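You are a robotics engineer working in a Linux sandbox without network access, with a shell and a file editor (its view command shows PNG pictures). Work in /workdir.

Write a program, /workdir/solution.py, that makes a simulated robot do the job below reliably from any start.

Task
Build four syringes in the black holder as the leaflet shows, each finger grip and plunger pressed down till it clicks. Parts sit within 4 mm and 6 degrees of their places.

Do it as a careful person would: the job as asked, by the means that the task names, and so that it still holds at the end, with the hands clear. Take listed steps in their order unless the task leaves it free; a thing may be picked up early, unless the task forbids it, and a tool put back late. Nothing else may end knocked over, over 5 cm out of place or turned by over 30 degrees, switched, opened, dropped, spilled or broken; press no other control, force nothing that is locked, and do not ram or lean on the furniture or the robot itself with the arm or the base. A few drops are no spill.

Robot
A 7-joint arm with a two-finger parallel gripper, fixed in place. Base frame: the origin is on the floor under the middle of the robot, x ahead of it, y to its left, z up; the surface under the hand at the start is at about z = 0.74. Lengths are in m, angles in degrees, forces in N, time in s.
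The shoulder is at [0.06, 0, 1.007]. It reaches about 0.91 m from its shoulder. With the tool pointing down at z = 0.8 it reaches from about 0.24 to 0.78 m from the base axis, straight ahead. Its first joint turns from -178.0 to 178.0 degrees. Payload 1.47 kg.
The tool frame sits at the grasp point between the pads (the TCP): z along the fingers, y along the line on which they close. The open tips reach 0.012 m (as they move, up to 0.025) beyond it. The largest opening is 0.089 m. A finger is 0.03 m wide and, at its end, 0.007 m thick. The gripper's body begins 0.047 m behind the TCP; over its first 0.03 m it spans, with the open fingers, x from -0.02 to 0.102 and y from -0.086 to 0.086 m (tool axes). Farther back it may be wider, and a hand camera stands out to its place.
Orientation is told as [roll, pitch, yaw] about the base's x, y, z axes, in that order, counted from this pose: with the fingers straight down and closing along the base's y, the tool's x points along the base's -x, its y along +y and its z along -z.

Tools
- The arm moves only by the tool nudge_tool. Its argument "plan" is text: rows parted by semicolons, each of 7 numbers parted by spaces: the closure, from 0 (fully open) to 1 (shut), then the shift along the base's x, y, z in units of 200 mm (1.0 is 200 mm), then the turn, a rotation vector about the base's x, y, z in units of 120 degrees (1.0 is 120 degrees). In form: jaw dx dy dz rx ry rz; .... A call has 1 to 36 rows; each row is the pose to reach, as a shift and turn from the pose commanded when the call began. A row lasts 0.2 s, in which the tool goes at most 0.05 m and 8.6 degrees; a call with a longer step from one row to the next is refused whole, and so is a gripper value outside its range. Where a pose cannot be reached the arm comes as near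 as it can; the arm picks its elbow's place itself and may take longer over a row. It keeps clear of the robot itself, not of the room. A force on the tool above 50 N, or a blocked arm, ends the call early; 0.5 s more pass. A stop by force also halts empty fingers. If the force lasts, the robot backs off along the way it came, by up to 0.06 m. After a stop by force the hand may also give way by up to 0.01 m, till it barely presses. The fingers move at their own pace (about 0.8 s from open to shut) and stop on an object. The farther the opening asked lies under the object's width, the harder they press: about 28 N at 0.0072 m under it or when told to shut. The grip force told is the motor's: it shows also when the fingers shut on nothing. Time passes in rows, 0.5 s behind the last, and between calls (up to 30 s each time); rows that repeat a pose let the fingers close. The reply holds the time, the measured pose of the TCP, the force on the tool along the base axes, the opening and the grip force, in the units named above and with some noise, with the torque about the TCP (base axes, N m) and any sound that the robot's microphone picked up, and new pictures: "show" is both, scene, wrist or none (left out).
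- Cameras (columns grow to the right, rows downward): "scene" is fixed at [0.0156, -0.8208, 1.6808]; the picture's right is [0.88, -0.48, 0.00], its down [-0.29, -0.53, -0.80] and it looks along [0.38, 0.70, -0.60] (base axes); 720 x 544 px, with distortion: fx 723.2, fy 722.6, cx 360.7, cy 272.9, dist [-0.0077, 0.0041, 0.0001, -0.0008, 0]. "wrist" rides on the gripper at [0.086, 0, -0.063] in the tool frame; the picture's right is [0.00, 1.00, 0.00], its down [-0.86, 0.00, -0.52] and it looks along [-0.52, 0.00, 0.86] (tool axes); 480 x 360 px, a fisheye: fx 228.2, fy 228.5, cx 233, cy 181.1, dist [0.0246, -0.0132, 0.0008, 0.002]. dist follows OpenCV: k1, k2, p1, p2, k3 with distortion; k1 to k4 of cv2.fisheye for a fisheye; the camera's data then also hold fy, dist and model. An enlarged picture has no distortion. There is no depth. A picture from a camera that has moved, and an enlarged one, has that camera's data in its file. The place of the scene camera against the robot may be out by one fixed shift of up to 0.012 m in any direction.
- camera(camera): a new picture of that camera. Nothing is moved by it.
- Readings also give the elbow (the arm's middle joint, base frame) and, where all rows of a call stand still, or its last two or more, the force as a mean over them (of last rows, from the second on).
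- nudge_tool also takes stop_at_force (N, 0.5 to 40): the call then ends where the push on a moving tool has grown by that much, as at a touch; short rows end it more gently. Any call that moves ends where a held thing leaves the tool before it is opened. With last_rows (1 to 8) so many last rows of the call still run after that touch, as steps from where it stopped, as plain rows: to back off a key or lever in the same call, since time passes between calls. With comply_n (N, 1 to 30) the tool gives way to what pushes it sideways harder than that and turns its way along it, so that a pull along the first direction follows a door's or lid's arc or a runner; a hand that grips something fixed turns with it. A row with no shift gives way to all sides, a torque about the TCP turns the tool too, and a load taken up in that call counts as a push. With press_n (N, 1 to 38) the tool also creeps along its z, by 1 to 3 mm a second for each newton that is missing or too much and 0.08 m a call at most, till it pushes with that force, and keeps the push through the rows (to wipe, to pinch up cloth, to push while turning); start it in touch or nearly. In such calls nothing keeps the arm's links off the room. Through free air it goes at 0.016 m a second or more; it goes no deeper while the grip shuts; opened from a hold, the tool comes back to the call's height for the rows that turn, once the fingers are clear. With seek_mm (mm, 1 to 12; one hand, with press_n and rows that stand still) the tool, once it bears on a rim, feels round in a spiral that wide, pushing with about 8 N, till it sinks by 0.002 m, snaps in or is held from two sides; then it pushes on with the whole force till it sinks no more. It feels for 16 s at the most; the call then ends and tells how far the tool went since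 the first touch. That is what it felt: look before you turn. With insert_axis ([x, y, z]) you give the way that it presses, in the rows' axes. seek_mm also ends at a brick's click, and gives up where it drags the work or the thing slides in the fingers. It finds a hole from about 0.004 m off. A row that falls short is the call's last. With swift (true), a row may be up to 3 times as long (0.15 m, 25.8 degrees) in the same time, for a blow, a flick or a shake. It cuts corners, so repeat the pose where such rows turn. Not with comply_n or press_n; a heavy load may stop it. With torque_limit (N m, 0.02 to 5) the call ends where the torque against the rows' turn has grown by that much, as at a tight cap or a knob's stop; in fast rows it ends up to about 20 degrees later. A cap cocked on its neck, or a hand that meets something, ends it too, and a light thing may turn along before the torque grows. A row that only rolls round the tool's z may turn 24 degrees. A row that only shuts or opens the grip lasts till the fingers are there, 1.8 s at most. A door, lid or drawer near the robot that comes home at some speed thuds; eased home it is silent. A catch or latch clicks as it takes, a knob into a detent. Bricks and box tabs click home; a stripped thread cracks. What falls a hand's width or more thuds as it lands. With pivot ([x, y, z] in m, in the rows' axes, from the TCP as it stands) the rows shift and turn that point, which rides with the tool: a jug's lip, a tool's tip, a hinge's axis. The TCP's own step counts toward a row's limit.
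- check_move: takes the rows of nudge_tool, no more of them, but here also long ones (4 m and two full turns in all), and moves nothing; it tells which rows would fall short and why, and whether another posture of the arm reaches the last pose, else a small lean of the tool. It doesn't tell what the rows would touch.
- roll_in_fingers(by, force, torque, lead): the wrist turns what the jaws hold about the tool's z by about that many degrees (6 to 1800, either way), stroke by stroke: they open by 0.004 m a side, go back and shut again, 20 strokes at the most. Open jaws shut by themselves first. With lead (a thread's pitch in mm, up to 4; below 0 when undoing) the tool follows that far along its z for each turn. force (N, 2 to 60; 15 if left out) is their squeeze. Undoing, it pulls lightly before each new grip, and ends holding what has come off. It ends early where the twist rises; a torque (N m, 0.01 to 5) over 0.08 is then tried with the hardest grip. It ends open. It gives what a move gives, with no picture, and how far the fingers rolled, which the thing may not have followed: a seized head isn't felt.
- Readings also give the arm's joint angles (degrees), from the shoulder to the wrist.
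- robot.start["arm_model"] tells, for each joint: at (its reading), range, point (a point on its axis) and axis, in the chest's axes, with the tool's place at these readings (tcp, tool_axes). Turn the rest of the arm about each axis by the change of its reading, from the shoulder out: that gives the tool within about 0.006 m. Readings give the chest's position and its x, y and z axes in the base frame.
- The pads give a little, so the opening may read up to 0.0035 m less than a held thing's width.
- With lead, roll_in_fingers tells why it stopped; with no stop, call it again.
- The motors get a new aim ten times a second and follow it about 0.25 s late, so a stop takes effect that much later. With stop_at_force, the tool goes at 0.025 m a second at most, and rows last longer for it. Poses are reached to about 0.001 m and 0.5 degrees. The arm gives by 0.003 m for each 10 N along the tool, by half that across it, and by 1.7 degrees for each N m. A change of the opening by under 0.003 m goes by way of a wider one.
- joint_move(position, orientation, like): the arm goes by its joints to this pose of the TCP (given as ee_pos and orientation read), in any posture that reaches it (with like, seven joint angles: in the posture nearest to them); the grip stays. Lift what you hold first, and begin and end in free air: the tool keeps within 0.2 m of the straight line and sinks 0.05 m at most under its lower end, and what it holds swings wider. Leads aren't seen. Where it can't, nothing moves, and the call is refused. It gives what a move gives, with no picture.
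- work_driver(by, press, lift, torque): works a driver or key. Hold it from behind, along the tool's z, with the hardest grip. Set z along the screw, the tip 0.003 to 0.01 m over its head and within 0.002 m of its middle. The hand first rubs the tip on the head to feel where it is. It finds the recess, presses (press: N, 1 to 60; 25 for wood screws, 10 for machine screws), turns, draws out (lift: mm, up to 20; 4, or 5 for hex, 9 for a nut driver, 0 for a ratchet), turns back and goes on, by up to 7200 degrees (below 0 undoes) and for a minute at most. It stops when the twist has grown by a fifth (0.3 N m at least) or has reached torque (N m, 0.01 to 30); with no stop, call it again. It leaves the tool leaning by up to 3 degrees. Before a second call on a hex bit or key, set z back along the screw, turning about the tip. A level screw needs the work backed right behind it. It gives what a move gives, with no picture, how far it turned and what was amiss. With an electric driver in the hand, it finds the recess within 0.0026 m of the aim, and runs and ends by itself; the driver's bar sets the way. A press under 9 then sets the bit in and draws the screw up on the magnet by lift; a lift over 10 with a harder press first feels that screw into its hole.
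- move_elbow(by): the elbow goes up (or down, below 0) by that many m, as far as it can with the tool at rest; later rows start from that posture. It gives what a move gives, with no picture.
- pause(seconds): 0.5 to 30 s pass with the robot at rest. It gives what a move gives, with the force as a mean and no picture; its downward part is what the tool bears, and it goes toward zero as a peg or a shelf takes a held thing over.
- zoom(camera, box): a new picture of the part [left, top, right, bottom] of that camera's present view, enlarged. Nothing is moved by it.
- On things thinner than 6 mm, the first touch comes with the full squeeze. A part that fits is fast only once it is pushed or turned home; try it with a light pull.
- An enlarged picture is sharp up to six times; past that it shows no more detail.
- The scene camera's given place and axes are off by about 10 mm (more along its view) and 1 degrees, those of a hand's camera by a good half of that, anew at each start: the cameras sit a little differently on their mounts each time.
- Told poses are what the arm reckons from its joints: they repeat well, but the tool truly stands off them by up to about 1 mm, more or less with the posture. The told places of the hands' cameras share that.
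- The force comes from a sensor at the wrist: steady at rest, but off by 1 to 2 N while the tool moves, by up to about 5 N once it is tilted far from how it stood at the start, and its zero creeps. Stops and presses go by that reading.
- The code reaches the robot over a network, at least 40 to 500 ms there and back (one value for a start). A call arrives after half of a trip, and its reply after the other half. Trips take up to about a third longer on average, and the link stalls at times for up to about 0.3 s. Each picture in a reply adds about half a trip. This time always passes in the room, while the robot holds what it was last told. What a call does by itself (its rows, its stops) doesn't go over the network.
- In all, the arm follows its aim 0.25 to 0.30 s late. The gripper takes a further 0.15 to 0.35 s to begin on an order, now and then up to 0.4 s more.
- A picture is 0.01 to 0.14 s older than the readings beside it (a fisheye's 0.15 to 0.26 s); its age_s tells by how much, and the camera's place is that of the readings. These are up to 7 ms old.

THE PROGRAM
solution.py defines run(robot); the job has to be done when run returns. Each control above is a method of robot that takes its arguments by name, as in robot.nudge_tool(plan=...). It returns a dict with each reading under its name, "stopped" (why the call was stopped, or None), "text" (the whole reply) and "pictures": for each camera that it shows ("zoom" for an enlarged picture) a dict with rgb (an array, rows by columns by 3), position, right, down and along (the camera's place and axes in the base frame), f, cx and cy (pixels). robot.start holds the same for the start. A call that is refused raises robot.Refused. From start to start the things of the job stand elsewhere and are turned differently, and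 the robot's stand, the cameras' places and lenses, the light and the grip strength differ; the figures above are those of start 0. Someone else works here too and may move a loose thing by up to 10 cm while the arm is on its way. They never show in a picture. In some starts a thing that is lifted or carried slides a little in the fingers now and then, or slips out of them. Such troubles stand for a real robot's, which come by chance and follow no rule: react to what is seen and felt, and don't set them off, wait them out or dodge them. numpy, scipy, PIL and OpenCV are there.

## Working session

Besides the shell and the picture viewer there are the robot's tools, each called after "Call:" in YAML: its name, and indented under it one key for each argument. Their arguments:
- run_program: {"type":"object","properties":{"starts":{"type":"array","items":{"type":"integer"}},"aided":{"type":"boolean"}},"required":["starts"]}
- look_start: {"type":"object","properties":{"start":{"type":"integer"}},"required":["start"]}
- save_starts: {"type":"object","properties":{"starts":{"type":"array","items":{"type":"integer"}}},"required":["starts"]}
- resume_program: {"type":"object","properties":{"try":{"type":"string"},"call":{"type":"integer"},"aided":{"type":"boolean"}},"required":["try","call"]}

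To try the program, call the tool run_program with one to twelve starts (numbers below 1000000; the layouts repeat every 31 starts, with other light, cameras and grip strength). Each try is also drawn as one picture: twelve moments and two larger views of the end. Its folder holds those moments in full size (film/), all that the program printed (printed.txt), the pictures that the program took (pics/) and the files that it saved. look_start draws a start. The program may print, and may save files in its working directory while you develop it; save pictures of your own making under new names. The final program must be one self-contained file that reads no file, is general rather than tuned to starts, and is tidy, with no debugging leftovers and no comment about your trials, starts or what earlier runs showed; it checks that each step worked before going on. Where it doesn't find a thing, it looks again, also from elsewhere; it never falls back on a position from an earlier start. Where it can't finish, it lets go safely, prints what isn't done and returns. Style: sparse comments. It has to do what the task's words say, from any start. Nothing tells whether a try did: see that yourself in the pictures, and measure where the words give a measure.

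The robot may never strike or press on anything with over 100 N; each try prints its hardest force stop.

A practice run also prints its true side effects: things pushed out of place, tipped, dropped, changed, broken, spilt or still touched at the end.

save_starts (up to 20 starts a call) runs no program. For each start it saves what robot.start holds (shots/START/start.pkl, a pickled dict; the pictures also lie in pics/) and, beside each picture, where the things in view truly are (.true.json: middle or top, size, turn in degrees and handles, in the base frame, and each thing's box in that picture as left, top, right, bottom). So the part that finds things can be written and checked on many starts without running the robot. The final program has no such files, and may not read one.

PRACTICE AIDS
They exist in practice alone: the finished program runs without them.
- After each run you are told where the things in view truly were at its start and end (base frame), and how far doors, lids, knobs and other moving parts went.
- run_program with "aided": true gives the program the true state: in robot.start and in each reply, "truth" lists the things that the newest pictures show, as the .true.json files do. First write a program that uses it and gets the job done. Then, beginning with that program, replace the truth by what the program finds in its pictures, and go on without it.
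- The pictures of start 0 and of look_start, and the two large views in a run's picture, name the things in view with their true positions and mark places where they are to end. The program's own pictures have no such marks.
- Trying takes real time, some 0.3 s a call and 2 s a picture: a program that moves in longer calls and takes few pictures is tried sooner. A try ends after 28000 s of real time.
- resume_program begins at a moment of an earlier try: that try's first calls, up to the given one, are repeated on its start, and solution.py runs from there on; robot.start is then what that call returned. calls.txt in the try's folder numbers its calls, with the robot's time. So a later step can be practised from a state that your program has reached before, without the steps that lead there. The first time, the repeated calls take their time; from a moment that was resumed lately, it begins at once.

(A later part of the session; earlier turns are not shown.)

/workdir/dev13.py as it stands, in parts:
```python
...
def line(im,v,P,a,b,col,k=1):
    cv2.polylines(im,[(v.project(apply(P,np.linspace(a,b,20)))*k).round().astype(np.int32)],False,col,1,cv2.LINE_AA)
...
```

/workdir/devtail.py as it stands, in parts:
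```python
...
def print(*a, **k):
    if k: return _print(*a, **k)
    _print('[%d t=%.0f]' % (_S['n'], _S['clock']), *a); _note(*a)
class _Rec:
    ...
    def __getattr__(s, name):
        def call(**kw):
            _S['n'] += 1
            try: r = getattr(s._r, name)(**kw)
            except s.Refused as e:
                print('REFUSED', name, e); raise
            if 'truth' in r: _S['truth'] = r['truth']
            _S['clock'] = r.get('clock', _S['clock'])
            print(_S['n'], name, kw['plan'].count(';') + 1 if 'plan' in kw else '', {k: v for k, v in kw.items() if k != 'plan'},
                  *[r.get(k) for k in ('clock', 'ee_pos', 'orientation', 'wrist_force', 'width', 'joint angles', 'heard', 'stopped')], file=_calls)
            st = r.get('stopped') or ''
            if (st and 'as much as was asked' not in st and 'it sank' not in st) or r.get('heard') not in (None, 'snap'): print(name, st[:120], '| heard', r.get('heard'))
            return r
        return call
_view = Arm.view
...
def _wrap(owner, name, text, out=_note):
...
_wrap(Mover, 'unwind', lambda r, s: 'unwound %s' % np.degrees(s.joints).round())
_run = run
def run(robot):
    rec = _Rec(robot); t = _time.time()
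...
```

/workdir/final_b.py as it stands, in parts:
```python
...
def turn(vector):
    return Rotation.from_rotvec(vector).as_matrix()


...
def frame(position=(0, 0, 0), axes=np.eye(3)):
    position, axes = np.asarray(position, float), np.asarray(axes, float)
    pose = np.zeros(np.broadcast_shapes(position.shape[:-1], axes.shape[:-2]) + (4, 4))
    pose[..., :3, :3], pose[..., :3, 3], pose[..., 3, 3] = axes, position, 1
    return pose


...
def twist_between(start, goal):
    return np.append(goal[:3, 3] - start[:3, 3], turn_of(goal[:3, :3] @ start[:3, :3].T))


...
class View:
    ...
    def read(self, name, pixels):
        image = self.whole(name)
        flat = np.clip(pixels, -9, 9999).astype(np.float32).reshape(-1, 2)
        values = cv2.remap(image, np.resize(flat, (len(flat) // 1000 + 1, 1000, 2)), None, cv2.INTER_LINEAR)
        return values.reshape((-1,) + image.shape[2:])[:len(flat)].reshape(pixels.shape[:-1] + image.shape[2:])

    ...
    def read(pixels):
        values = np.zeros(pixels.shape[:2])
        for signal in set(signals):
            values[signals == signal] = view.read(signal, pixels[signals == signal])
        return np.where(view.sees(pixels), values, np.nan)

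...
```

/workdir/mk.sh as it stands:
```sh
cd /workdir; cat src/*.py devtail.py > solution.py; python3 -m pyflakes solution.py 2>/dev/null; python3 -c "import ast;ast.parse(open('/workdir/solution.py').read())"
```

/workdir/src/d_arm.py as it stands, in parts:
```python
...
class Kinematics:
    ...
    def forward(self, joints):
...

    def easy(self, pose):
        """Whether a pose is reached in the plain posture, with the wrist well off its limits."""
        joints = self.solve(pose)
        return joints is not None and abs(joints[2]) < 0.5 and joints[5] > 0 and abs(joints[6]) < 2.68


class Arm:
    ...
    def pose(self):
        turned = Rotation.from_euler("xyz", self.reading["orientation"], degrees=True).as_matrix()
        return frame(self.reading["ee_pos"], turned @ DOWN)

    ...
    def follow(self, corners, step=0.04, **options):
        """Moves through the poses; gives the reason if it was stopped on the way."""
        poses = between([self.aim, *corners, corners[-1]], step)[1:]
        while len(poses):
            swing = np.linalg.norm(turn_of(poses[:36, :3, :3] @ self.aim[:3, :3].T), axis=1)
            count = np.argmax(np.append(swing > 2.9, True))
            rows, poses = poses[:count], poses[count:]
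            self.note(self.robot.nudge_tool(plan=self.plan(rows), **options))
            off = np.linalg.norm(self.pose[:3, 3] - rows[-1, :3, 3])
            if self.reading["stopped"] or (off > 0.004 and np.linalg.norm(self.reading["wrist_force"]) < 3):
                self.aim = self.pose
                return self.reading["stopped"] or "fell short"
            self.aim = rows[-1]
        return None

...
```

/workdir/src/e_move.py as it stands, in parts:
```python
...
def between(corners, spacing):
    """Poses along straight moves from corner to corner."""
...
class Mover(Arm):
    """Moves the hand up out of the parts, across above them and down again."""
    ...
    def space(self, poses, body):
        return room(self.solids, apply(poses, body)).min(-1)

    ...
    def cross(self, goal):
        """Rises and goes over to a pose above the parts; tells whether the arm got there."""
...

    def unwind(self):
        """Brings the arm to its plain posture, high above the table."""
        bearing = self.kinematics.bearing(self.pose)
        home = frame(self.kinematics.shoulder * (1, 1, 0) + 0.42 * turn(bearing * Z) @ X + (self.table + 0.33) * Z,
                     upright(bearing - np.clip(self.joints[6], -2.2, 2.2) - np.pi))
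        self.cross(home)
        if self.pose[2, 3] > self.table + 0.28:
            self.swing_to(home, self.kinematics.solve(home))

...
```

View /workdir/runs/034_start288/film.png

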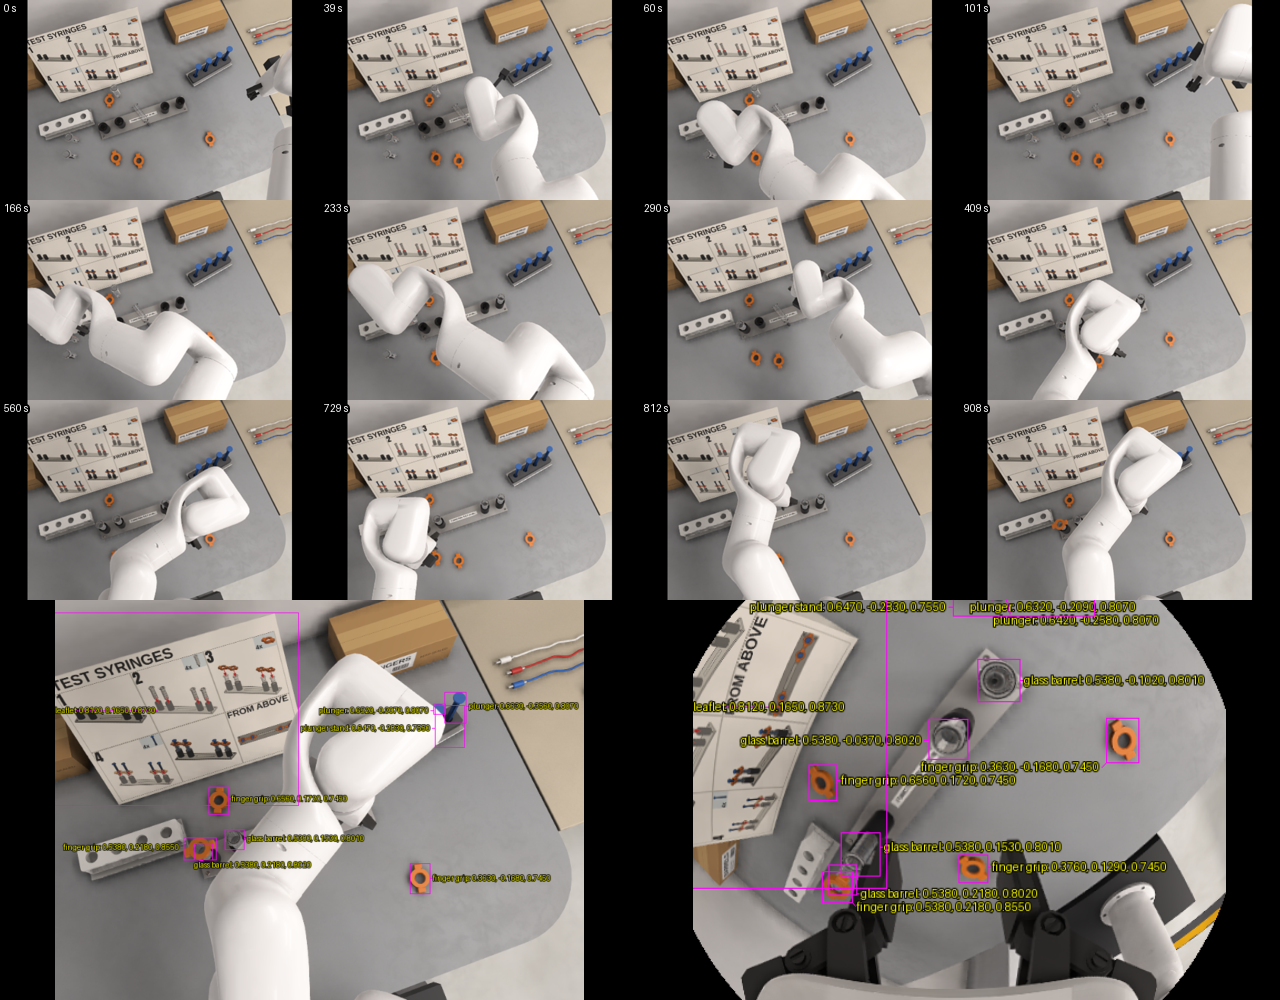

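```bash
cd /workdir && sed -n 140,192p runs/034_start288/calls.txt | tr '\n' ';'; echo; grep -n joint_move runs/034_start288/calls.txt; grep -c joint_move runs/03[34]_*/calls.txt; grep -l "fell short" runs/*/printed.txt
```

```text
140 264.1 s zoom;141 265.7 s nudge_tool;142 267.6 s nudge_tool;143 268.9 s nudge_tool;144 275.2 s nudge_tool;145 277.4 s nudge_tool;146 279.1 s nudge_tool;147 280.2 s pause;148 280.4 s zoom;149 282.6 s nudge_tool;150 286.7 s nudge_tool;151 288.3 s nudge_tool;152 290.0 s nudge_tool;153 291.9 s nudge_tool;154 293.1 s pause;155 293.2 s zoom;156 296.1 s nudge_tool;157 300.8 s nudge_tool;158 302.9 s nudge_tool;159 304.1 s pause;160 304.2 s zoom;161 307.6 s nudge_tool;162 308.8 s pause;163 308.9 s zoom;164 311.4 s nudge_tool;165 313.1 s nudge_tool;166 314.4 s nudge_tool;167 320.6 s nudge_tool;168 322.4 s nudge_tool;169 323.5 s pause;170 323.7 s zoom;171 329.4 s nudge_tool;172 333.5 s nudge_tool;173 335.4 s nudge_tool;174 337.1 s nudge_tool;175 339.0 s nudge_tool;176 340.1 s pause;177 340.3 s zoom;178 345.4 s nudge_tool;179 348.9 s nudge_tool;180 352.8 s nudge_tool;181 354.0 s pause;182 356.3 s nudge_tool;183 356.4 s zoom;184 360.9 s nudge_tool;185 362.4 s nudge_tool;186 363.9 s nudge_tool;187 365.1 s pause;188 366.6 s nudge_tool;189 368.1 s nudge_tool;190 369.7 s nudge_tool;191 370.8 s pause;192 372.4 s nudge_tool;
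runs/033_start28/calls.txt:2
runs/033_start281/calls.txt:1
runs/033_start284/calls.txt:3
runs/033_start287/calls.txt:1
runs/033_start29/calls.txt:3
runs/033_start290/calls.txt:1
runs/033_start293/calls.txt:1
runs/033_start296/calls.txt:2
runs/033_start299/calls.txt:1
runs/033_start30/calls.txt:1
runs/033_start302/calls.txt:1
runs/033_start305/calls.txt:2
runs/034_start279/calls.txt:2
runs/034_start280/calls.txt:1
runs/034_start282/calls.txt:1
runs/034_start283/calls.txt:2
runs/034_start285/calls.txt:2
runs/034_start286/calls.txt:2
runs/034_start288/calls.txt:0
runs/034_start289/calls.txt:1
runs/034_start291/calls.txt:2
runs/034_start292/calls.txt:1
runs/034_start294/calls.txt:1
runs/034_start295/calls.txt:2
runs/010_start10/printed.txt
runs/010_start7/printed.txt
runs/021_start128/printed.txt
runs/021_start138/printed.txt
runs/033_start284/printed.txt
runs/033_start302/printed.txt
runs/034_start288/printed.txt
```

```bash
cd /workdir && cat > solution.py <<'E'
def run(robot):
    r = robot.start
    print({k: r[k] for k in ('clock', 'ee_pos', 'orientation', 'joint angles', 'elbow', 'stopped') if k in r})
    print(r.get('text', '')[:900])
    print(r.get('arm_model', {}).get('range'))
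E
grep -n "fell short\|unwound" -B6 -A3 runs/021_start128/calls.log | cut -c1-260 | head -60; grep -n "fell short\|unwound" -B6 -A3 runs/021_start138/calls.log | cut -c1-260 | head -60
```

```text
128-113 pause  {'seconds': 0.5} 215.2 [0.5772, 0.2356, 0.902] [-0.7, -46.3, 158.3] [-0.2, 1.5, 0.1] 0.0422 [9.2, 71.0, 14.2, 22.7, 17.9, 122.4, 45.2] None None
129-114 zoom  {'camera': 'wrist', 'box': [168, 128, 296, 256]} None None None None None None None None
130-## [114 t=215]   seated v44 q=0.29 [0.5375 0.2538 0.8021] tilt 0.9
131-## [114 t=215] CONFIRM barrel 0.095 sure False clicked False 
132-115 nudge_tool 14 {} 216.3 [0.5757, 0.2351, 0.9133] [-0.8, -46.3, 158.3] [-0.1, 1.3, -0.7] 0.0422 [9.1, 70.0, 14.4, 22.9, 18.1, 123.1, 45.8] None None
133-116 nudge_tool 13 {} 217.3 [0.5743, 0.2338, 0.9253] [-1.0, -46.2, 158.3] [-0.1, 1.3, -0.2] 0.0422 [8.4, 68.3, 16.3, 24.2, 17.0, 123.2, 46.5] None None
134:## [116 t=217] unwound [  8.  68.  16.  24.  17. 123.  46.]
135-117 nudge_tool 13 {} 218.3 [0.5721, 0.2336, 0.9367] [-0.4, -45.9, 157.8] [0.1, 1.3, -0.2] 0.0422 [8.9, 69.0, 16.5, 20.9, 16.9, 125.5, 47.9] None None
136:## [117 t=218] Setback: the arm fell short.
137-118 pause  {'seconds': 0.5} 219.3 [0.572, 0.2333, 0.9367] [-0.3, -45.9, 157.8] [-0.5, 1.1, -0.3] 0.0422 [8.6, 68.2, 16.8, 22.5, 16.7, 124.8, 47.7] None None
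138-119 nudge_tool 13 {} 224.8 [0.5573, 0.2481, 0.9624] [-0.2, -0.3, 162.9] [-0.2, 0.2, -0.1] 0.0422 [-21.1, 27.7, 58.5, 95.4, -24.4, 71.1, 59.7] None None
139-120 pause  {'seconds': 0.5} 225.8 [0.5573, 0.2481, 0.9624] [-0.2, -0.3, 162.9] [-0.3, 0.3, -0.1] 0.0422 [-21.1, 27.7, 58.5, 95.4, -24.4, 71.1, 59.7] None None
--
247-197 pause  {'seconds': 0.5} 360.4 [0.4609, 0.1433, 0.9123] [0.3, -0.1, -165.1] [0.2, 0.3, -0.1] 0.0888 [-78.9, 21.8, 103.2, 130.2, -25.6, 57.9, 24.8] None None
248-198 zoom  {'camera': 'wrist', 'box': [189, 129, 277, 217]} None None None None None None None None
249-## [198 t=360]   fit finger grip v[60] ok q=1.00/1.00 [0.4228 0.1332 0.7456] tilt 0.0
250-199 nudge_tool 14 {} 364.0 [0.39, -0.0501, 0.9129] [0.0, 0.3, 138.2] [-0.2, 0.2, -0.1] 0.0888 [-128.9, 40.5, 125.3, 146.6, -36.2, 64.5, 63.3] None None
251-200 nudge_tool 10 {} 366.6 [0.4753, -0.063, 1.071] [-0.3, 0.0, 108.3] [-0.5, 0.8, -0.2] 0.0888 [-122.4, 23.0, 125.4, 111.6, -18.7, 82.4, 79.5] None None
252-201 joint_move  {'position': [0.4752418561298308, -0.06304126361243793, 1.0706330142756257], 'orientation': [0.0, 0.0, 108.06737986063972], 'like': [-8.627082243363276, -11.500810142903306, 0.00241484691693289, 112.13211838255707, 0.00022298207451428205, 7
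253:## [201 t=370] unwound [ -9. -11.   1. 112.   0.  80.  63.]
254-202 nudge_tool 10 {} 372.8 [0.3896, -0.0498, 0.9125] [0.1, 0.2, 138.0] [-0.4, 0.5, -0.1] 0.0888 [-5.9, -23.0, -2.5, 148.9, -1.4, 54.0, 34.7] None None
255-203 pause  {'seconds': 0.5} 373.8 [0.3898, -0.0498, 0.9127] [0.0, 0.2, 137.9] [-0.4, 0.6, 0.0] 0.0888 [-5.9, -23.0, -2.5, 148.8, -1.4, 54.0, 34.7] None None
256-204 zoom  {'camera': 'wrist', 'box': [192, 131, 276, 215]} None None None None None None None None
--
567-409 zoom  {'camera': 'wrist', 'box': [186, 140, 282, 236]} None None None None None None None None
568-## [409 t=716]   fit plunger v[104] ok q=0.90/0.90 [0.5384 0.3177 0.8319] tilt 0.1
569-## [409 t=716]   fit finger grip v[104] ok q=0.73/0.73 [0.5383 0.3187 0.8561] tilt 0.7
570-## [409 t=716] CONFIRM plunger 0.160 sure True clicked True astray 0.3 mm 0.6 deg
571-410 nudge_tool 10 {} 718.5 [0.4171, 0.2206, 1.0704] [-0.3, 0.0, 104.1] [-0.6, 0.6, -0.6] 0.0888 [33.2, -11.7, -1.3, 112.4, -0.3, 79.0, 107.9] None None
572-411 joint_move  {'position': [0.4171066374619885, 0.22107656927090202, 1.0706330142756257], 'orientation': [0.0, 0.0, 104.06070444953164], 'like': [31.765083340499594, -11.490343354878762, 0.0016601671280883372, 112.12185068776901, 6.49302595465469e-05, 79
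573:## [411 t=719] unwound [ 33. -12.  -1. 112.  -0.  79. 108.]
574-## [411 t=719] All four syringes are built.
575-## [411 t=719] real 989 cpu 38 pics 105 MB 290
25-25 pause  {'seconds': 0.5} 64.8 [0.6486, -0.0799, 0.9329] [-0.1, 0.2, -57.4] [0.3, 0.2, -0.1] 0.0888 [-54.5, 46.0, 68.5, 85.7, -43.0, 77.9, -105.5] None None
26-26 zoom  {'camera': 'wrist', 'box': [171, 136, 296, 261]} None None None None None None None None
27-## [26 t=65] holder [ 0.5983 -0.2313  0.7397] -44.8 mount [-0.2 -2.3 -9.5  6.9  2.9 10.7 -7.5]
28-27 nudge_tool 14 {} 69.7 [0.4414, -0.2175, 1.0574] [0.3, -0.1, -114.8] [0.1, -0.2, 0.0] 0.0888 [-130.3, 25.6, 114.5, 109.9, -23.6, 81.8, -75.2] None None
29-28 nudge_tool 8 {} 72.3 [0.4249, -0.2082, 1.0701] [-0.1, 0.0, -134.4] [0.3, -0.3, 0.2] 0.0888 [-137.2, 26.4, 121.7, 111.1, -22.4, 84.1, -55.8] None None
30-29 joint_move  {'position': [0.42483458869549195, -0.20805224297692235, 1.0697317169209757], 'orientation': [0.0, 0.0, -134.4974247651355], 'like': [-29.71508384564939, -11.515572632206531, -0.006507822095694823, 112.30193899832699, -0.003215715139554927, 7
31:## [29 t=76] unwound [-28. -11.  -1. 112.  -0.  79. -75.]
32-30 nudge_tool 8 {} 78.7 [0.4415, -0.2184, 1.0569] [0.0, 0.0, -114.7] [0.2, 0.3, -0.2] 0.0888 [-26.4, -7.7, -3.1, 110.6, -0.5, 77.1, -94.7] None None
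33-31 pause  {'seconds': 0.5} 80.2 [0.4414, -0.2183, 1.0569] [0.0, 0.0, -114.7] [0.0, 0.1, -0.1] 0.0888 [-26.4, -7.7, -3.1, 110.6, -0.5, 77.1, -94.7] None None
34-32 nudge_tool 3 {} 81.9 [0.4414, -0.2183, 1.057] [0.0, 0.0, -114.7] [0.0, 0.1, 0.2] 0.0888 [-26.4, -7.7, -3.1, 110.6, -0.5, 77.1, -94.7] None None
--
361-275 nudge_tool 12 {'stop_at_force': 4} 600.7 [0.6676, -0.164, 0.8793] [-0.6, -0.1, -102.8] [-0.3, -0.7, 0.5] 0.0389 [-1.4, 37.7, -18.9, 80.4, 12.5, 64.7, -99.4] None stopped in row 7: the force on the tool changed by as much as was asked; the commanded pos
362-276 nudge_tool 3 {'press_n': 8, 'seek_mm': 3, 'insert_axis': [0, 0, -1]} 618.3 [0.6711, -0.1642, 0.8792] [-0.7, -0.4, -103.0] [-2.4, -0.5, 7.7] 0.0389 [-2.7, 38.2, -17.2, 79.1, 11.1, 65.1, -98.2] None None
363-## [276 t=618] seek None
364-## [276 t=618]   pushed False height 3.6 clicks 2
365-277 nudge_tool 4 {'stop_at_force': 10} 620.0 [0.6707, -0.1629, 0.8828] [-0.7, -0.3, -102.9] [0.2, -0.6, 0.0] 0.0389 [-2.7, 37.8, -17.0, 79.1, 11.0, 65.4, -98.1] None None
366-278 pause  {'seconds': 0.5} 621.5 [0.6707, -0.1629, 0.8827] [-0.7, -0.3, -102.9] [0.0, -0.6, -0.2] 0.0389 [-2.7, 37.8, -17.0, 79.1, 11.0, 65.4, -98.1] None None
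367:## [278 t=622] Setback: fell short.
368-279 pause  {'seconds': 0.5} 622.9 [0.6707, -0.1629, 0.8827] [-0.7, -0.3, -102.9] [0.0, -0.6, -0.3] 0.0389 [-2.7, 37.8, -17.0, 79.1, 11.0, 65.4, -98.1] None None
369-280 nudge_tool 11 {} 626.1 [0.5322, -0.2984, 0.9502] [-0.8, 0.1, -102.9] [0.1, -0.4, -0.2] 0.0389 [-13.8, 19.6, -21.6, 95.8, 7.5, 66.9, -114.4] None None
370-281 pause  {'seconds': 0.5} 627.6 [0.5323, -0.2983, 0.9502] [-0.8, 0.2, -102.9] [0.1, -0.3, -0.4] 0.0389 [-13.8, 19.6, -21.6, 95.8, 7.5, 66.9, -114.3] None None
--
627-449 zoom  {'camera': 'wrist', 'box': [188, 148, 279, 238]} None None None None None None None None
628-## [449 t=987]   fit plunger v[111] ok q=0.91/0.91 [ 0.7109 -0.1181  0.8298] tilt 0.1
629-## [449 t=987]   fit finger grip v[111] ok q=0.82/0.82 [ 0.7112 -0.1184  0.8541] tilt 0.7
630-## [449 t=987] CONFIRM plunger 0.160 sure True clicked True astray 0.5 mm 1.3 deg
631-450 nudge_tool 12 {} 990.7 [0.4753, -0.063, 1.0693] [0.0, 0.0, -67.0] [0.3, -0.7, -0.1] 0.0888 [12.6, -12.2, -18.9, 112.3, -3.9, 79.3, -118.1] None None
632-451 joint_move  {'position': [0.475181311652235, -0.0634147772165397, 1.0697317169209757], 'orientation': [0.0, 0.0, -67.1874737392069], 'like': [-8.707330068438178, -11.515618888537713, -0.007943248173243883, 112.3019912897422, -0.0035361080617625548, 79.
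633:## [451 t=992] unwound [  -8.  -12.   -1.  112.   -0.   79. -122.]
634-## [451 t=992] All four syringes are built.
635-## [451 t=992] real 1218 cpu 39 pics 112 MB 280
```

Call:
resume_program:
  try: "034_start288"
  call: 181

```text
start 288: the program ran to its end; ended at 354 s after 0 calls; force stops 0; side effects: none; picture: runs/035_start288/film.png
truly, at the start (base frame, m): glass barrel middle [0.66, 0.13, 0.793], turned 101.0 degrees; glass barrel middle [0.475, 0.361, 0.793], turned -21.0 degrees; glass barrel middle [0.532, 0.34, 0.793], turned -21.0 degrees; glass barrel middle [0.541, 0.06, 0.759], turned 108.0 degrees; finger grip middle [0.417, 0.212, 0.745], turned -178.0 degrees; plunger middle [0.632, -0.209, 0.807], turned -78.0 degrees; finger grip middle [0.656, 0.172, 0.745], turned 159.0 degrees; plunger middle [0.642, -0.258, 0.807], turned -58.0 degrees; finger grip middle [0.376, 0.129, 0.745], turned 172.0 degrees; plunger middle [0.652, -0.307, 0.807], turned -38.0 degrees; finger grip middle [0.363, -0.168, 0.745], turned -13.0 degrees; plunger middle [0.663, -0.356, 0.807], turned -18.0 degrees; plunger stand middle [0.647, -0.283, 0.755], turned 12.0 degrees
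truly, at the end (base frame, m): glass barrel middle [0.538, -0.102, 0.801], turned 106.0 degrees; glass barrel middle [0.538, -0.037, 0.802], turned 143.0 degrees; glass barrel middle [0.538, 0.218, 0.802], turned 41.0 degrees; glass barrel middle [0.538, 0.153, 0.801], turned 106.0 degrees; finger grip middle [0.417, 0.212, 0.745], turned -178.0 degrees; plunger middle [0.632, -0.209, 0.807], turned -78.0 degrees; finger grip middle [0.656, 0.172, 0.745], turned 159.0 degrees; plunger middle [0.642, -0.258, 0.807], turned -58.0 degrees; finger grip middle [0.376, 0.129, 0.745], turned 172.0 degrees; plunger middle [0.652, -0.307, 0.807], turned -38.0 degrees; finger grip middle [0.363, -0.168, 0.745], turned -13.0 degrees; plunger middle [0.663, -0.356, 0.807], turned -18.0 degrees; barrel stand middle [0.608, 0.358, 0.767], turned 0.0 degrees; leaflet middle [0.812, 0.165, 0.873], turned -90.0 degrees
{'clock': 354.0, 'ee_pos': [0.4299, 0.2448, 0.9257], 'orientation': [-0.2, 0.1, -113.0], 'joint angles': [-102.0, -48.2, 103.5, 93.1, -132.0, -78.1, 107.8], 'elbow': [0.157, 0.2109, 1.1931], 'stopped': None}
clock: 354.0
ee_pos: [0.4299, 0.2448, 0.9257]
orientation: [-0.2, 0.1, -113.0]
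wrist_force: [0.8, 0.2, -0.1]
mean force: [0.81, 0.38, -0.09]
torque: [-0.03, 0.11, 0.0]
width: 0.0324
grasp_force: 0.2
joint angles: [-102.0, -48.2, 103.5, 93.1, -132.0, -78.1, 107.8]
elbow: [0.157, 0.2109, 1.1931]
chest position: [-0.0002, 0.0, 1.0071]
chest axes: [[1.0, 0.0, 0.0], [0.0, 1.0, 0.0], [0.0, 0.0, 1.0]]
[[-175.0, 175.0], [-116.0, 118.0], [-175.0, 175.0], [-3.0, 181.0], [-175.0, 175.0], [-95.0, 178.0], [-175.0, 175.0]]
```

Call:
resume_program:
  try: "034_start288"
  call: 185

```text
start 288: the program ran to its end; ended at 362 s after 0 calls; force stops 0; side effects: none; picture: runs/036_start288/film.png
truly, at the start (base frame, m): glass barrel middle [0.66, 0.13, 0.793], turned 101.0 degrees; glass barrel middle [0.475, 0.361, 0.793], turned -21.0 degrees; glass barrel middle [0.532, 0.34, 0.793], turned -21.0 degrees; glass barrel middle [0.541, 0.06, 0.759], turned 108.0 degrees; finger grip middle [0.417, 0.212, 0.745], turned -178.0 degrees; plunger middle [0.632, -0.209, 0.807], turned -78.0 degrees; finger grip middle [0.656, 0.172, 0.745], turned 159.0 degrees; plunger middle [0.642, -0.258, 0.807], turned -58.0 degrees; finger grip middle [0.376, 0.129, 0.745], turned 172.0 degrees; plunger middle [0.652, -0.307, 0.807], turned -38.0 degrees; finger grip middle [0.363, -0.168, 0.745], turned -13.0 degrees; plunger middle [0.663, -0.356, 0.807], turned -18.0 degrees; plunger stand middle [0.647, -0.283, 0.755], turned 12.0 degrees
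truly, at the end (base frame, m): glass barrel middle [0.538, -0.102, 0.801], turned 106.0 degrees; glass barrel middle [0.538, -0.037, 0.802], turned 143.0 degrees; glass barrel middle [0.538, 0.218, 0.802], turned 41.0 degrees; glass barrel middle [0.538, 0.153, 0.801], turned 106.0 degrees; finger grip middle [0.417, 0.212, 0.745], turned -178.0 degrees; plunger middle [0.632, -0.209, 0.807], turned -78.0 degrees; finger grip middle [0.656, 0.172, 0.745], turned 159.0 degrees; plunger middle [0.642, -0.258, 0.807], turned -58.0 degrees; finger grip middle [0.376, 0.129, 0.745], turned 172.0 degrees; plunger middle [0.652, -0.307, 0.807], turned -38.0 degrees; finger grip middle [0.363, -0.168, 0.745], turned -13.0 degrees; plunger middle [0.663, -0.356, 0.807], turned -18.0 degrees; barrel stand middle [0.608, 0.358, 0.767], turned 0.0 degrees; leaflet middle [0.812, 0.165, 0.873], turned -90.0 degrees
{'clock': 362.4, 'ee_pos': [0.3969, 0.1414, 0.9171], 'orientation': [0.0, 0.1, 142.5], 'joint angles': [-99.1, -73.0, 74.1, 119.6, -112.6, -94.6, 175.4], 'elbow': [0.1539, 0.2651, 1.1062], 'stopped': None}
clock: 362.4
ee_pos: [0.3969, 0.1414, 0.9171]
orientation: [0.0, 0.1, 142.5]
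wrist_force: [0.7, 0.4, 0.0]
torque: [-0.07, 0.11, -0.01]
width: 0.0888
grasp_force: 0.0
joint angles: [-99.1, -73.0, 74.1, 119.6, -112.6, -94.6, 175.4]
elbow: [0.1539, 0.2651, 1.1062]
out of reach, approached as far as the arm can: row 4 (row 4: joint 6, 7 at its end (1 is at the shoulder); short by 0.018 m and 7.0 degrees)
joints allow a turn about the tool's z of: [0.0, -360.0]
chest position: [-0.0002, 0.0, 1.0071]
chest axes: [[1.0, 0.0, 0.0], [0.0, 1.0, 0.0], [0.0, 0.0, 1.0]]
[[-175.0, 175.0], [-116.0, 118.0], [-175.0, 175.0], [-3.0, 181.0], [-175.0, 175.0], [-95.0, 178.0], [-175.0, 175.0]]
```

Call:
resume_program:
  try: "034_start288"
  call: 176

```text
start 288: the program ran to its end; ended at 340 s after 0 calls; force stops 0; side effects: none; picture: runs/037_start288/film.png
truly, at the start (base frame, m): glass barrel middle [0.66, 0.13, 0.793], turned 101.0 degrees; glass barrel middle [0.475, 0.361, 0.793], turned -21.0 degrees; glass barrel middle [0.532, 0.34, 0.793], turned -21.0 degrees; glass barrel middle [0.541, 0.06, 0.759], turned 108.0 degrees; finger grip middle [0.417, 0.212, 0.745], turned -178.0 degrees; plunger middle [0.632, -0.209, 0.807], turned -78.0 degrees; finger grip middle [0.656, 0.172, 0.745], turned 159.0 degrees; plunger middle [0.642, -0.258, 0.807], turned -58.0 degrees; finger grip middle [0.376, 0.129, 0.745], turned 172.0 degrees; plunger middle [0.652, -0.307, 0.807], turned -38.0 degrees; finger grip middle [0.363, -0.168, 0.745], turned -13.0 degrees; plunger middle [0.663, -0.356, 0.807], turned -18.0 degrees; plunger stand middle [0.647, -0.283, 0.755], turned 12.0 degrees
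truly, at the end (base frame, m): glass barrel middle [0.538, -0.102, 0.801], turned 106.0 degrees; glass barrel middle [0.538, -0.037, 0.802], turned 143.0 degrees; glass barrel middle [0.538, 0.218, 0.802], turned 41.0 degrees; glass barrel middle [0.538, 0.153, 0.801], turned 106.0 degrees; finger grip middle [0.417, 0.212, 0.745], turned -178.0 degrees; plunger middle [0.632, -0.209, 0.807], turned -78.0 degrees; finger grip middle [0.656, 0.172, 0.745], turned 159.0 degrees; plunger middle [0.642, -0.258, 0.807], turned -58.0 degrees; finger grip middle [0.376, 0.129, 0.745], turned 172.0 degrees; plunger middle [0.652, -0.307, 0.807], turned -38.0 degrees; finger grip middle [0.363, -0.168, 0.745], turned -13.0 degrees; plunger middle [0.663, -0.356, 0.807], turned -18.0 degrees; barrel stand middle [0.608, 0.358, 0.767], turned 0.0 degrees; leaflet middle [0.812, 0.165, 0.873], turned -90.0 degrees; plunger stand middle [0.647, -0.283, 0.755], turned 12.0 degrees
{'clock': 340.1, 'ee_pos': [0.4816, 0.1189, 0.8587], 'orientation': [0.2, 59.2, -148.9], 'joint angles': [-49.0, 27.0, 49.0, 166.2, -20.0, -54.1, -24.1], 'elbow': [0.197, -0.0981, 1.2521], 'stopped': None}
clock: 340.1
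ee_pos: [0.4816, 0.1189, 0.8587]
orientation: [0.2, 59.2, -148.9]
wrist_force: [0.4, 0.5, -0.1]
mean force: [0.53, 0.64, -0.08]
torque: [-0.04, 0.01, -0.04]
width: 0.0324
grasp_force: 0.2
joint angles: [-49.0, 27.0, 49.0, 166.2, -20.0, -54.1, -24.1]
elbow: [0.197, -0.0981, 1.2521]
chest position: [-0.0002, 0.0, 1.0071]
chest axes: [[1.0, 0.0, 0.0], [0.0, 1.0, 0.0], [0.0, 0.0, 1.0]]
[[-175.0, 175.0], [-116.0, 118.0], [-175.0, 175.0], [-3.0, 181.0], [-175.0, 175.0], [-95.0, 178.0], [-175.0, 175.0]]
```

Call:
resume_program:
  try: "034_start288"
  call: 169

```text
start 288: the program ran to its end; ended at 324 s after 0 calls; force stops 0; side effects: syr barrel is still touched; picture: runs/038_start288/film.png
truly, at the start (base frame, m): glass barrel middle [0.66, 0.13, 0.793], turned 101.0 degrees; glass barrel middle [0.475, 0.361, 0.793], turned -21.0 degrees; glass barrel middle [0.532, 0.34, 0.793], turned -21.0 degrees; glass barrel middle [0.541, 0.06, 0.759], turned 108.0 degrees; finger grip middle [0.417, 0.212, 0.745], turned -178.0 degrees; plunger middle [0.632, -0.209, 0.807], turned -78.0 degrees; finger grip middle [0.656, 0.172, 0.745], turned 159.0 degrees; plunger middle [0.642, -0.258, 0.807], turned -58.0 degrees; finger grip middle [0.376, 0.129, 0.745], turned 172.0 degrees; plunger middle [0.652, -0.307, 0.807], turned -38.0 degrees; finger grip middle [0.363, -0.168, 0.745], turned -13.0 degrees; plunger middle [0.663, -0.356, 0.807], turned -18.0 degrees; plunger stand middle [0.647, -0.283, 0.755], turned 12.0 degrees
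truly, at the end (base frame, m): glass barrel middle [0.538, -0.102, 0.801], turned 106.0 degrees; glass barrel middle [0.538, -0.037, 0.802], turned 143.0 degrees; glass barrel middle [0.538, 0.218, 0.802], turned 41.0 degrees; glass barrel middle [0.576, 0.176, 0.901], turned 106.0 degrees; finger grip middle [0.417, 0.212, 0.745], turned -178.0 degrees; plunger middle [0.632, -0.209, 0.807], turned -78.0 degrees; finger grip middle [0.656, 0.172, 0.745], turned 159.0 degrees; plunger middle [0.642, -0.258, 0.807], turned -58.0 degrees; finger grip middle [0.376, 0.129, 0.745], turned 172.0 degrees; plunger middle [0.652, -0.307, 0.807], turned -38.0 degrees; finger grip middle [0.363, -0.168, 0.745], turned -13.0 degrees; plunger middle [0.663, -0.356, 0.807], turned -18.0 degrees; barrel stand middle [0.608, 0.358, 0.767], turned 0.0 degrees; leaflet middle [0.812, 0.165, 0.873], turned -90.0 degrees
{'clock': 323.5, 'ee_pos': [0.5558, 0.1634, 0.9322], 'orientation': [0.3, 59.8, -149.0], 'joint angles': [-53.0, 17.1, 63.0, 153.1, -17.2, -37.0, -10.6], 'elbow': [0.163, -0.0591, 1.2801], 'stopped': None}
clock: 323.5
ee_pos: [0.5558, 0.1634, 0.9322]
orientation: [0.3, 59.8, -149.0]
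wrist_force: [0.5, 0.1, -0.4]
mean force: [0.44, 0.16, -0.23]
torque: [-0.01, 0.03, 0.01]
width: 0.0219
grasp_force: 26.5
joint angles: [-53.0, 17.1, 63.0, 153.1, -17.2, -37.0, -10.6]
elbow: [0.163, -0.0591, 1.2801]
chest position: [-0.0002, 0.0, 1.0071]
chest axes: [[1.0, 0.0, 0.0], [0.0, 1.0, 0.0], [0.0, 0.0, 1.0]]
[[-175.0, 175.0], [-116.0, 118.0], [-175.0, 175.0], [-3.0, 181.0], [-175.0, 175.0], [-95.0, 178.0], [-175.0, 175.0]]
```

```bash
cd /workdir && python3 - <<'E'
p='src/d_arm.py'; s=open(p).read()
s=s.replace('''    def easy(self, pose):
''','''    def eased(self, joints, places):
        """Tool poses at the places, turned so that the arm keeps its posture and comes off its limits."""
        poses, (low, high) = [], self.limits.T
        for place in places:
            tool, points, axes = self.forward(joints)
            slopes = np.cross(axes, tool[:3, 3] - points).T
            ease = np.clip(np.clip(joints, low + 0.6, high - 0.6) - joints, -0.06, 0.06)
            joints = joints + ease + np.linalg.pinv(slopes) @ (place - tool[:3, 3] - slopes @ ease)
            poses.append(frame(place, self.forward(joints)[0][:3, :3]))
        return poses

    def easy(self, pose):
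''')
open(p,'w').write(s)
p='src/e_move.py'; s=open(p).read()
old='''        self.cross(home)
        if self.pose[2, 3] > self.table + 0.28:
'''
new='''        if not self.cross(home):
            self.work_free(home[:3, 3])
        if self.pose[2, 3] > self.table + 0.28:
'''
assert old in s
s=s.replace(old,new)
s=s.replace('''    def unwind(self):
''','''    def work_free(self, goal):
        """Gets the hand from a joint's limit up to a place, however it has to turn."""
        body, start = self.body(), self.aim[:3, 3]
        least = min(0.004, self.space(self.aim, body)) - 0.001
        for share in (0, 0.3, 1):
            corners = [frame(start), frame(start + (goal - start) * (share, share, 1)), frame(goal)]
            poses = self.kinematics.eased(self.joints, between(corners, 0.02)[1:, :3, 3])
            if self.space(np.array(poses), body).min() > least:
                self.follow(poses, stop_at_force=15)
                return

    def unwind(self):
''')
open(p,'w').write(s)
E
cat > devstuck.py <<'E'


def run(robot):
    rec = _Rec(robot)
    rec.start = dict(robot.start, pictures=robot.camera(camera="wrist")["pictures"])
    arm = Mover(rec)
    print('before', arm.pose[:3, 3].round(3), np.degrees(arm.joints).round())
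    _wrap(Mover, 'work_free', lambda r, s, g: 'worked free %s %s %s %s' % (s.pose[:3, 3].round(3), s.reading['orientation'], np.degrees(s.joints).round(), s.reading['stopped']), print)
    arm.unwind()
    print('after', arm.pose[:3, 3].round(3), np.degrees(arm.joints).round())
E
cat src/*.py devtail.py devstuck.py > solution.py
```

```text
(no output)
```

Call:
resume_program:
  try: "034_start288"
  call: 185

```text
start 288: the program ran to its end; ended at 379 s after 4 calls; force stops 0; side effects: none; picture: runs/039_start288/film.png
truly, at the start (base frame, m): glass barrel middle [0.66, 0.13, 0.793], turned 101.0 degrees; glass barrel middle [0.475, 0.361, 0.793], turned -21.0 degrees; glass barrel middle [0.532, 0.34, 0.793], turned -21.0 degrees; glass barrel middle [0.541, 0.06, 0.759], turned 108.0 degrees; finger grip middle [0.417, 0.212, 0.745], turned -178.0 degrees; plunger middle [0.632, -0.209, 0.807], turned -78.0 degrees; finger grip middle [0.656, 0.172, 0.745], turned 159.0 degrees; plunger middle [0.642, -0.258, 0.807], turned -58.0 degrees; finger grip middle [0.376, 0.129, 0.745], turned 172.0 degrees; plunger middle [0.652, -0.307, 0.807], turned -38.0 degrees; finger grip middle [0.363, -0.168, 0.745], turned -13.0 degrees; plunger middle [0.663, -0.356, 0.807], turned -18.0 degrees; plunger stand middle [0.647, -0.283, 0.755], turned 12.0 degrees
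truly, at the end (base frame, m): glass barrel middle [0.538, -0.102, 0.801], turned 106.0 degrees; glass barrel middle [0.538, -0.037, 0.802], turned 143.0 degrees; glass barrel middle [0.538, 0.218, 0.802], turned 41.0 degrees; glass barrel middle [0.538, 0.153, 0.801], turned 106.0 degrees; finger grip middle [0.417, 0.212, 0.745], turned -178.0 degrees; plunger middle [0.632, -0.209, 0.807], turned -78.0 degrees; finger grip middle [0.656, 0.172, 0.745], turned 159.0 degrees; plunger middle [0.642, -0.258, 0.807], turned -58.0 degrees; finger grip middle [0.376, 0.129, 0.745], turned 172.0 degrees; plunger middle [0.652, -0.307, 0.807], turned -38.0 degrees; finger grip middle [0.363, -0.168, 0.745], turned -13.0 degrees; plunger middle [0.663, -0.356, 0.807], turned -18.0 degrees; barrel stand middle [0.608, 0.358, 0.767], turned 0.0 degrees; leaflet middle [0.812, 0.165, 0.873], turned -90.0 degrees
[0 t=0] before [0.397 0.141 0.917] [ -99.  -73.   74.  120. -113.  -95.  175.]
[2 t=373] worked free [0.447 0.162 1.07 ] [3.1, 31.0, -171.3] [ -81.  -56.   56.  114. -119.  -75.  142.] None
[3 t=379] after [0.447 0.163 1.07 ] [ 23. -12.   0. 112.  -0.  79. 126.]
```

Call:
resume_program:
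  try: "034_start288"
  call: 178

```text
start 288: the program ran to its end; ended at 360 s after 4 calls; force stops 0; side effects: none; picture: runs/040_start288/film.png
truly, at the start (base frame, m): glass barrel middle [0.66, 0.13, 0.793], turned 101.0 degrees; glass barrel middle [0.475, 0.361, 0.793], turned -21.0 degrees; glass barrel middle [0.532, 0.34, 0.793], turned -21.0 degrees; glass barrel middle [0.541, 0.06, 0.759], turned 108.0 degrees; finger grip middle [0.417, 0.212, 0.745], turned -178.0 degrees; plunger middle [0.632, -0.209, 0.807], turned -78.0 degrees; finger grip middle [0.656, 0.172, 0.745], turned 159.0 degrees; plunger middle [0.642, -0.258, 0.807], turned -58.0 degrees; finger grip middle [0.376, 0.129, 0.745], turned 172.0 degrees; plunger middle [0.652, -0.307, 0.807], turned -38.0 degrees; finger grip middle [0.363, -0.168, 0.745], turned -13.0 degrees; plunger middle [0.663, -0.356, 0.807], turned -18.0 degrees; plunger stand middle [0.647, -0.283, 0.755], turned 12.0 degrees
truly, at the end (base frame, m): glass barrel middle [0.538, -0.102, 0.801], turned 106.0 degrees; glass barrel middle [0.538, -0.037, 0.802], turned 143.0 degrees; glass barrel middle [0.538, 0.218, 0.802], turned 41.0 degrees; glass barrel middle [0.538, 0.153, 0.801], turned 106.0 degrees; finger grip middle [0.417, 0.212, 0.745], turned -178.0 degrees; plunger middle [0.632, -0.209, 0.807], turned -78.0 degrees; finger grip middle [0.656, 0.172, 0.745], turned 159.0 degrees; plunger middle [0.642, -0.258, 0.807], turned -58.0 degrees; finger grip middle [0.376, 0.129, 0.745], turned 172.0 degrees; plunger middle [0.652, -0.307, 0.807], turned -38.0 degrees; finger grip middle [0.363, -0.168, 0.745], turned -13.0 degrees; plunger middle [0.663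, -0.356, 0.807], turned -18.0 degrees; barrel stand middle [0.608, 0.358, 0.767], turned 0.0 degrees
[0 t=0] before [0.43  0.245 0.925] [-102.  -48.  104.   93. -132.  -78.  108.]
[2 t=353] worked free [0.41  0.231 1.07 ] [-3.6, 8.1, -167.9] [ -92.  -46.   78.   90. -128.  -93.  157.] None
[3 t=360] after [0.41  0.231 1.07 ] [ 32. -12.   2. 112.   0.  79. 107.]
```

Call:
resume_program:
  try: "034_start288"
  call: 420

```text
start 288: the program ran to its end; ended at 714 s after 4 calls; force stops 0; side effects: none; picture: runs/041_start288/film.png
truly, at the start (base frame, m): glass barrel middle [0.66, 0.13, 0.793], turned 101.0 degrees; glass barrel middle [0.475, 0.361, 0.793], turned -21.0 degrees; glass barrel middle [0.532, 0.34, 0.793], turned -21.0 degrees; glass barrel middle [0.541, 0.06, 0.759], turned 108.0 degrees; finger grip middle [0.417, 0.212, 0.745], turned -178.0 degrees; plunger middle [0.632, -0.209, 0.807], turned -78.0 degrees; finger grip middle [0.656, 0.172, 0.745], turned 159.0 degrees; plunger middle [0.642, -0.258, 0.807], turned -58.0 degrees; finger grip middle [0.376, 0.129, 0.745], turned 172.0 degrees; plunger middle [0.652, -0.307, 0.807], turned -38.0 degrees; finger grip middle [0.363, -0.168, 0.745], turned -13.0 degrees; plunger middle [0.663, -0.356, 0.807], turned -18.0 degrees; plunger stand middle [0.647, -0.283, 0.755], turned 12.0 degrees
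truly, at the end (base frame, m): glass barrel middle [0.538, -0.102, 0.801], turned 106.0 degrees; glass barrel middle [0.538, -0.037, 0.802], turned 143.0 degrees; glass barrel middle [0.538, 0.218, 0.802], turned 41.0 degrees; glass barrel middle [0.538, 0.153, 0.801], turned 106.0 degrees; finger grip middle [0.417, 0.212, 0.745], turned -178.0 degrees; plunger middle [0.632, -0.209, 0.807], turned -78.0 degrees; finger grip middle [0.656, 0.172, 0.745], turned 159.0 degrees; plunger middle [0.642, -0.258, 0.807], turned -58.0 degrees; finger grip middle [0.376, 0.129, 0.745], turned 172.0 degrees; plunger middle [0.652, -0.307, 0.807], turned -38.0 degrees; finger grip middle [0.363, -0.168, 0.745], turned -13.0 degrees; plunger middle [0.663, -0.356, 0.807], turned -18.0 degrees; plunger stand middle [0.647, -0.283, 0.755], turned 12.0 degrees
[0 t=0] before [ 0.403 -0.125  0.962] [-140.  -64.   69.  125. -110.  -94.  176.]
[2 t=709] worked free [ 0.455 -0.144  1.07 ] [-16.1, 28.4, 130.4] [-124.  -48.   57.  118. -114.  -75.  147.] None
[3 t=714] after [ 0.454 -0.143  1.07 ] [-21. -12.   1. 112.   0.  79. 126.]
```

Call:
resume_program:
  try: "034_start288"
  call: 548

```text
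start 288: the program ran to its end; ended at 919 s after 4 calls; force stops 0; side effects: none; picture: runs/042_start288/film.png
truly, at the start (base frame, m): glass barrel middle [0.66, 0.13, 0.793], turned 101.0 degrees; glass barrel middle [0.475, 0.361, 0.793], turned -21.0 degrees; glass barrel middle [0.532, 0.34, 0.793], turned -21.0 degrees; glass barrel middle [0.541, 0.06, 0.759], turned 108.0 degrees; finger grip middle [0.417, 0.212, 0.745], turned -178.0 degrees; plunger middle [0.632, -0.209, 0.807], turned -78.0 degrees; finger grip middle [0.656, 0.172, 0.745], turned 159.0 degrees; plunger middle [0.642, -0.258, 0.807], turned -58.0 degrees; finger grip middle [0.376, 0.129, 0.745], turned 172.0 degrees; plunger middle [0.652, -0.307, 0.807], turned -38.0 degrees; finger grip middle [0.363, -0.168, 0.745], turned -13.0 degrees; plunger middle [0.663, -0.356, 0.807], turned -18.0 degrees; plunger stand middle [0.647, -0.283, 0.755], turned 12.0 degrees
truly, at the end (base frame, m): glass barrel middle [0.538, -0.102, 0.801], turned 106.0 degrees; glass barrel middle [0.538, -0.037, 0.802], turned 143.0 degrees; glass barrel middle [0.538, 0.218, 0.802], turned 40.0 degrees; glass barrel middle [0.538, 0.153, 0.801], turned 106.0 degrees; finger grip middle [0.538, 0.218, 0.855], turned -90.0 degrees; plunger middle [0.632, -0.209, 0.807], turned -78.0 degrees; finger grip middle [0.656, 0.172, 0.745], turned 159.0 degrees; plunger middle [0.642, -0.258, 0.807], turned -58.0 degrees; finger grip middle [0.376, 0.129, 0.745], turned 172.0 degrees; plunger middle [0.652, -0.307, 0.807], turned -38.0 degrees; finger grip middle [0.363, -0.168, 0.745], turned -13.0 degrees; plunger middle [0.663, -0.356, 0.807], turned -18.0 degrees; plunger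 stand middle [0.647, -0.283, 0.755], turned 12.0 degrees; leaflet middle [0.812, 0.165, 0.873], turned -90.0 degrees
[0 t=0] before [ 0.496 -0.018  0.992] [-131.  -62.   75.  101. -112.  -95.  175.]
[2 t=914] worked free [ 0.478 -0.018  1.069] [-11.2, 14.0, 145.1] [-121.  -48.   69.  102. -121.  -88.  160.] None
[3 t=919] after [ 0.48  -0.017  1.07 ] [ -3. -11.   1. 112.   0.  79. 126.]
```

```bash
cd /workdir && python3 - <<'E'
p='src/d_arm.py'; s=open(p).read()
old='''            off = np.linalg.norm(self.pose[:3, 3] - rows[-1, :3, 3])
            if self.reading["stopped"] or (off > 0.004 and np.linalg.norm(self.reading["wrist_force"]) < 3):
'''
new='''            short = any(np.linalg.norm(twist_between(self.pose, rows[-1]).reshape(2, 3), axis=1) > (0.004, 0.06))
            if self.reading["stopped"] or (short and np.linalg.norm(self.reading["wrist_force"]) < 3):
'''
assert old in s
open(p,'w').write(s.replace(old,new))
p='devtail.py'; s=open(p).read()
s=s.replace('''            return r
        return call''','''            for line in r.get('text', '').splitlines():
                if 'out of reach' in line: print(name, line[45:170], r.get('joint angles'))
            return r
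        return call''')
s=s.replace("_run = run\n", "_wrap(Mover, 'work_free', lambda r, s, g: 'worked free %s %s' % (s.pose[:3, 3].round(3), np.degrees(s.joints).round()), print)\n_run = run\n")
open(p,'w').write(s)
E
sh mk.sh; ls runs | grep -E "start(21|176)$"
```

```text
022_start21
023_start21
024_start21
025_start21
027_start176
```

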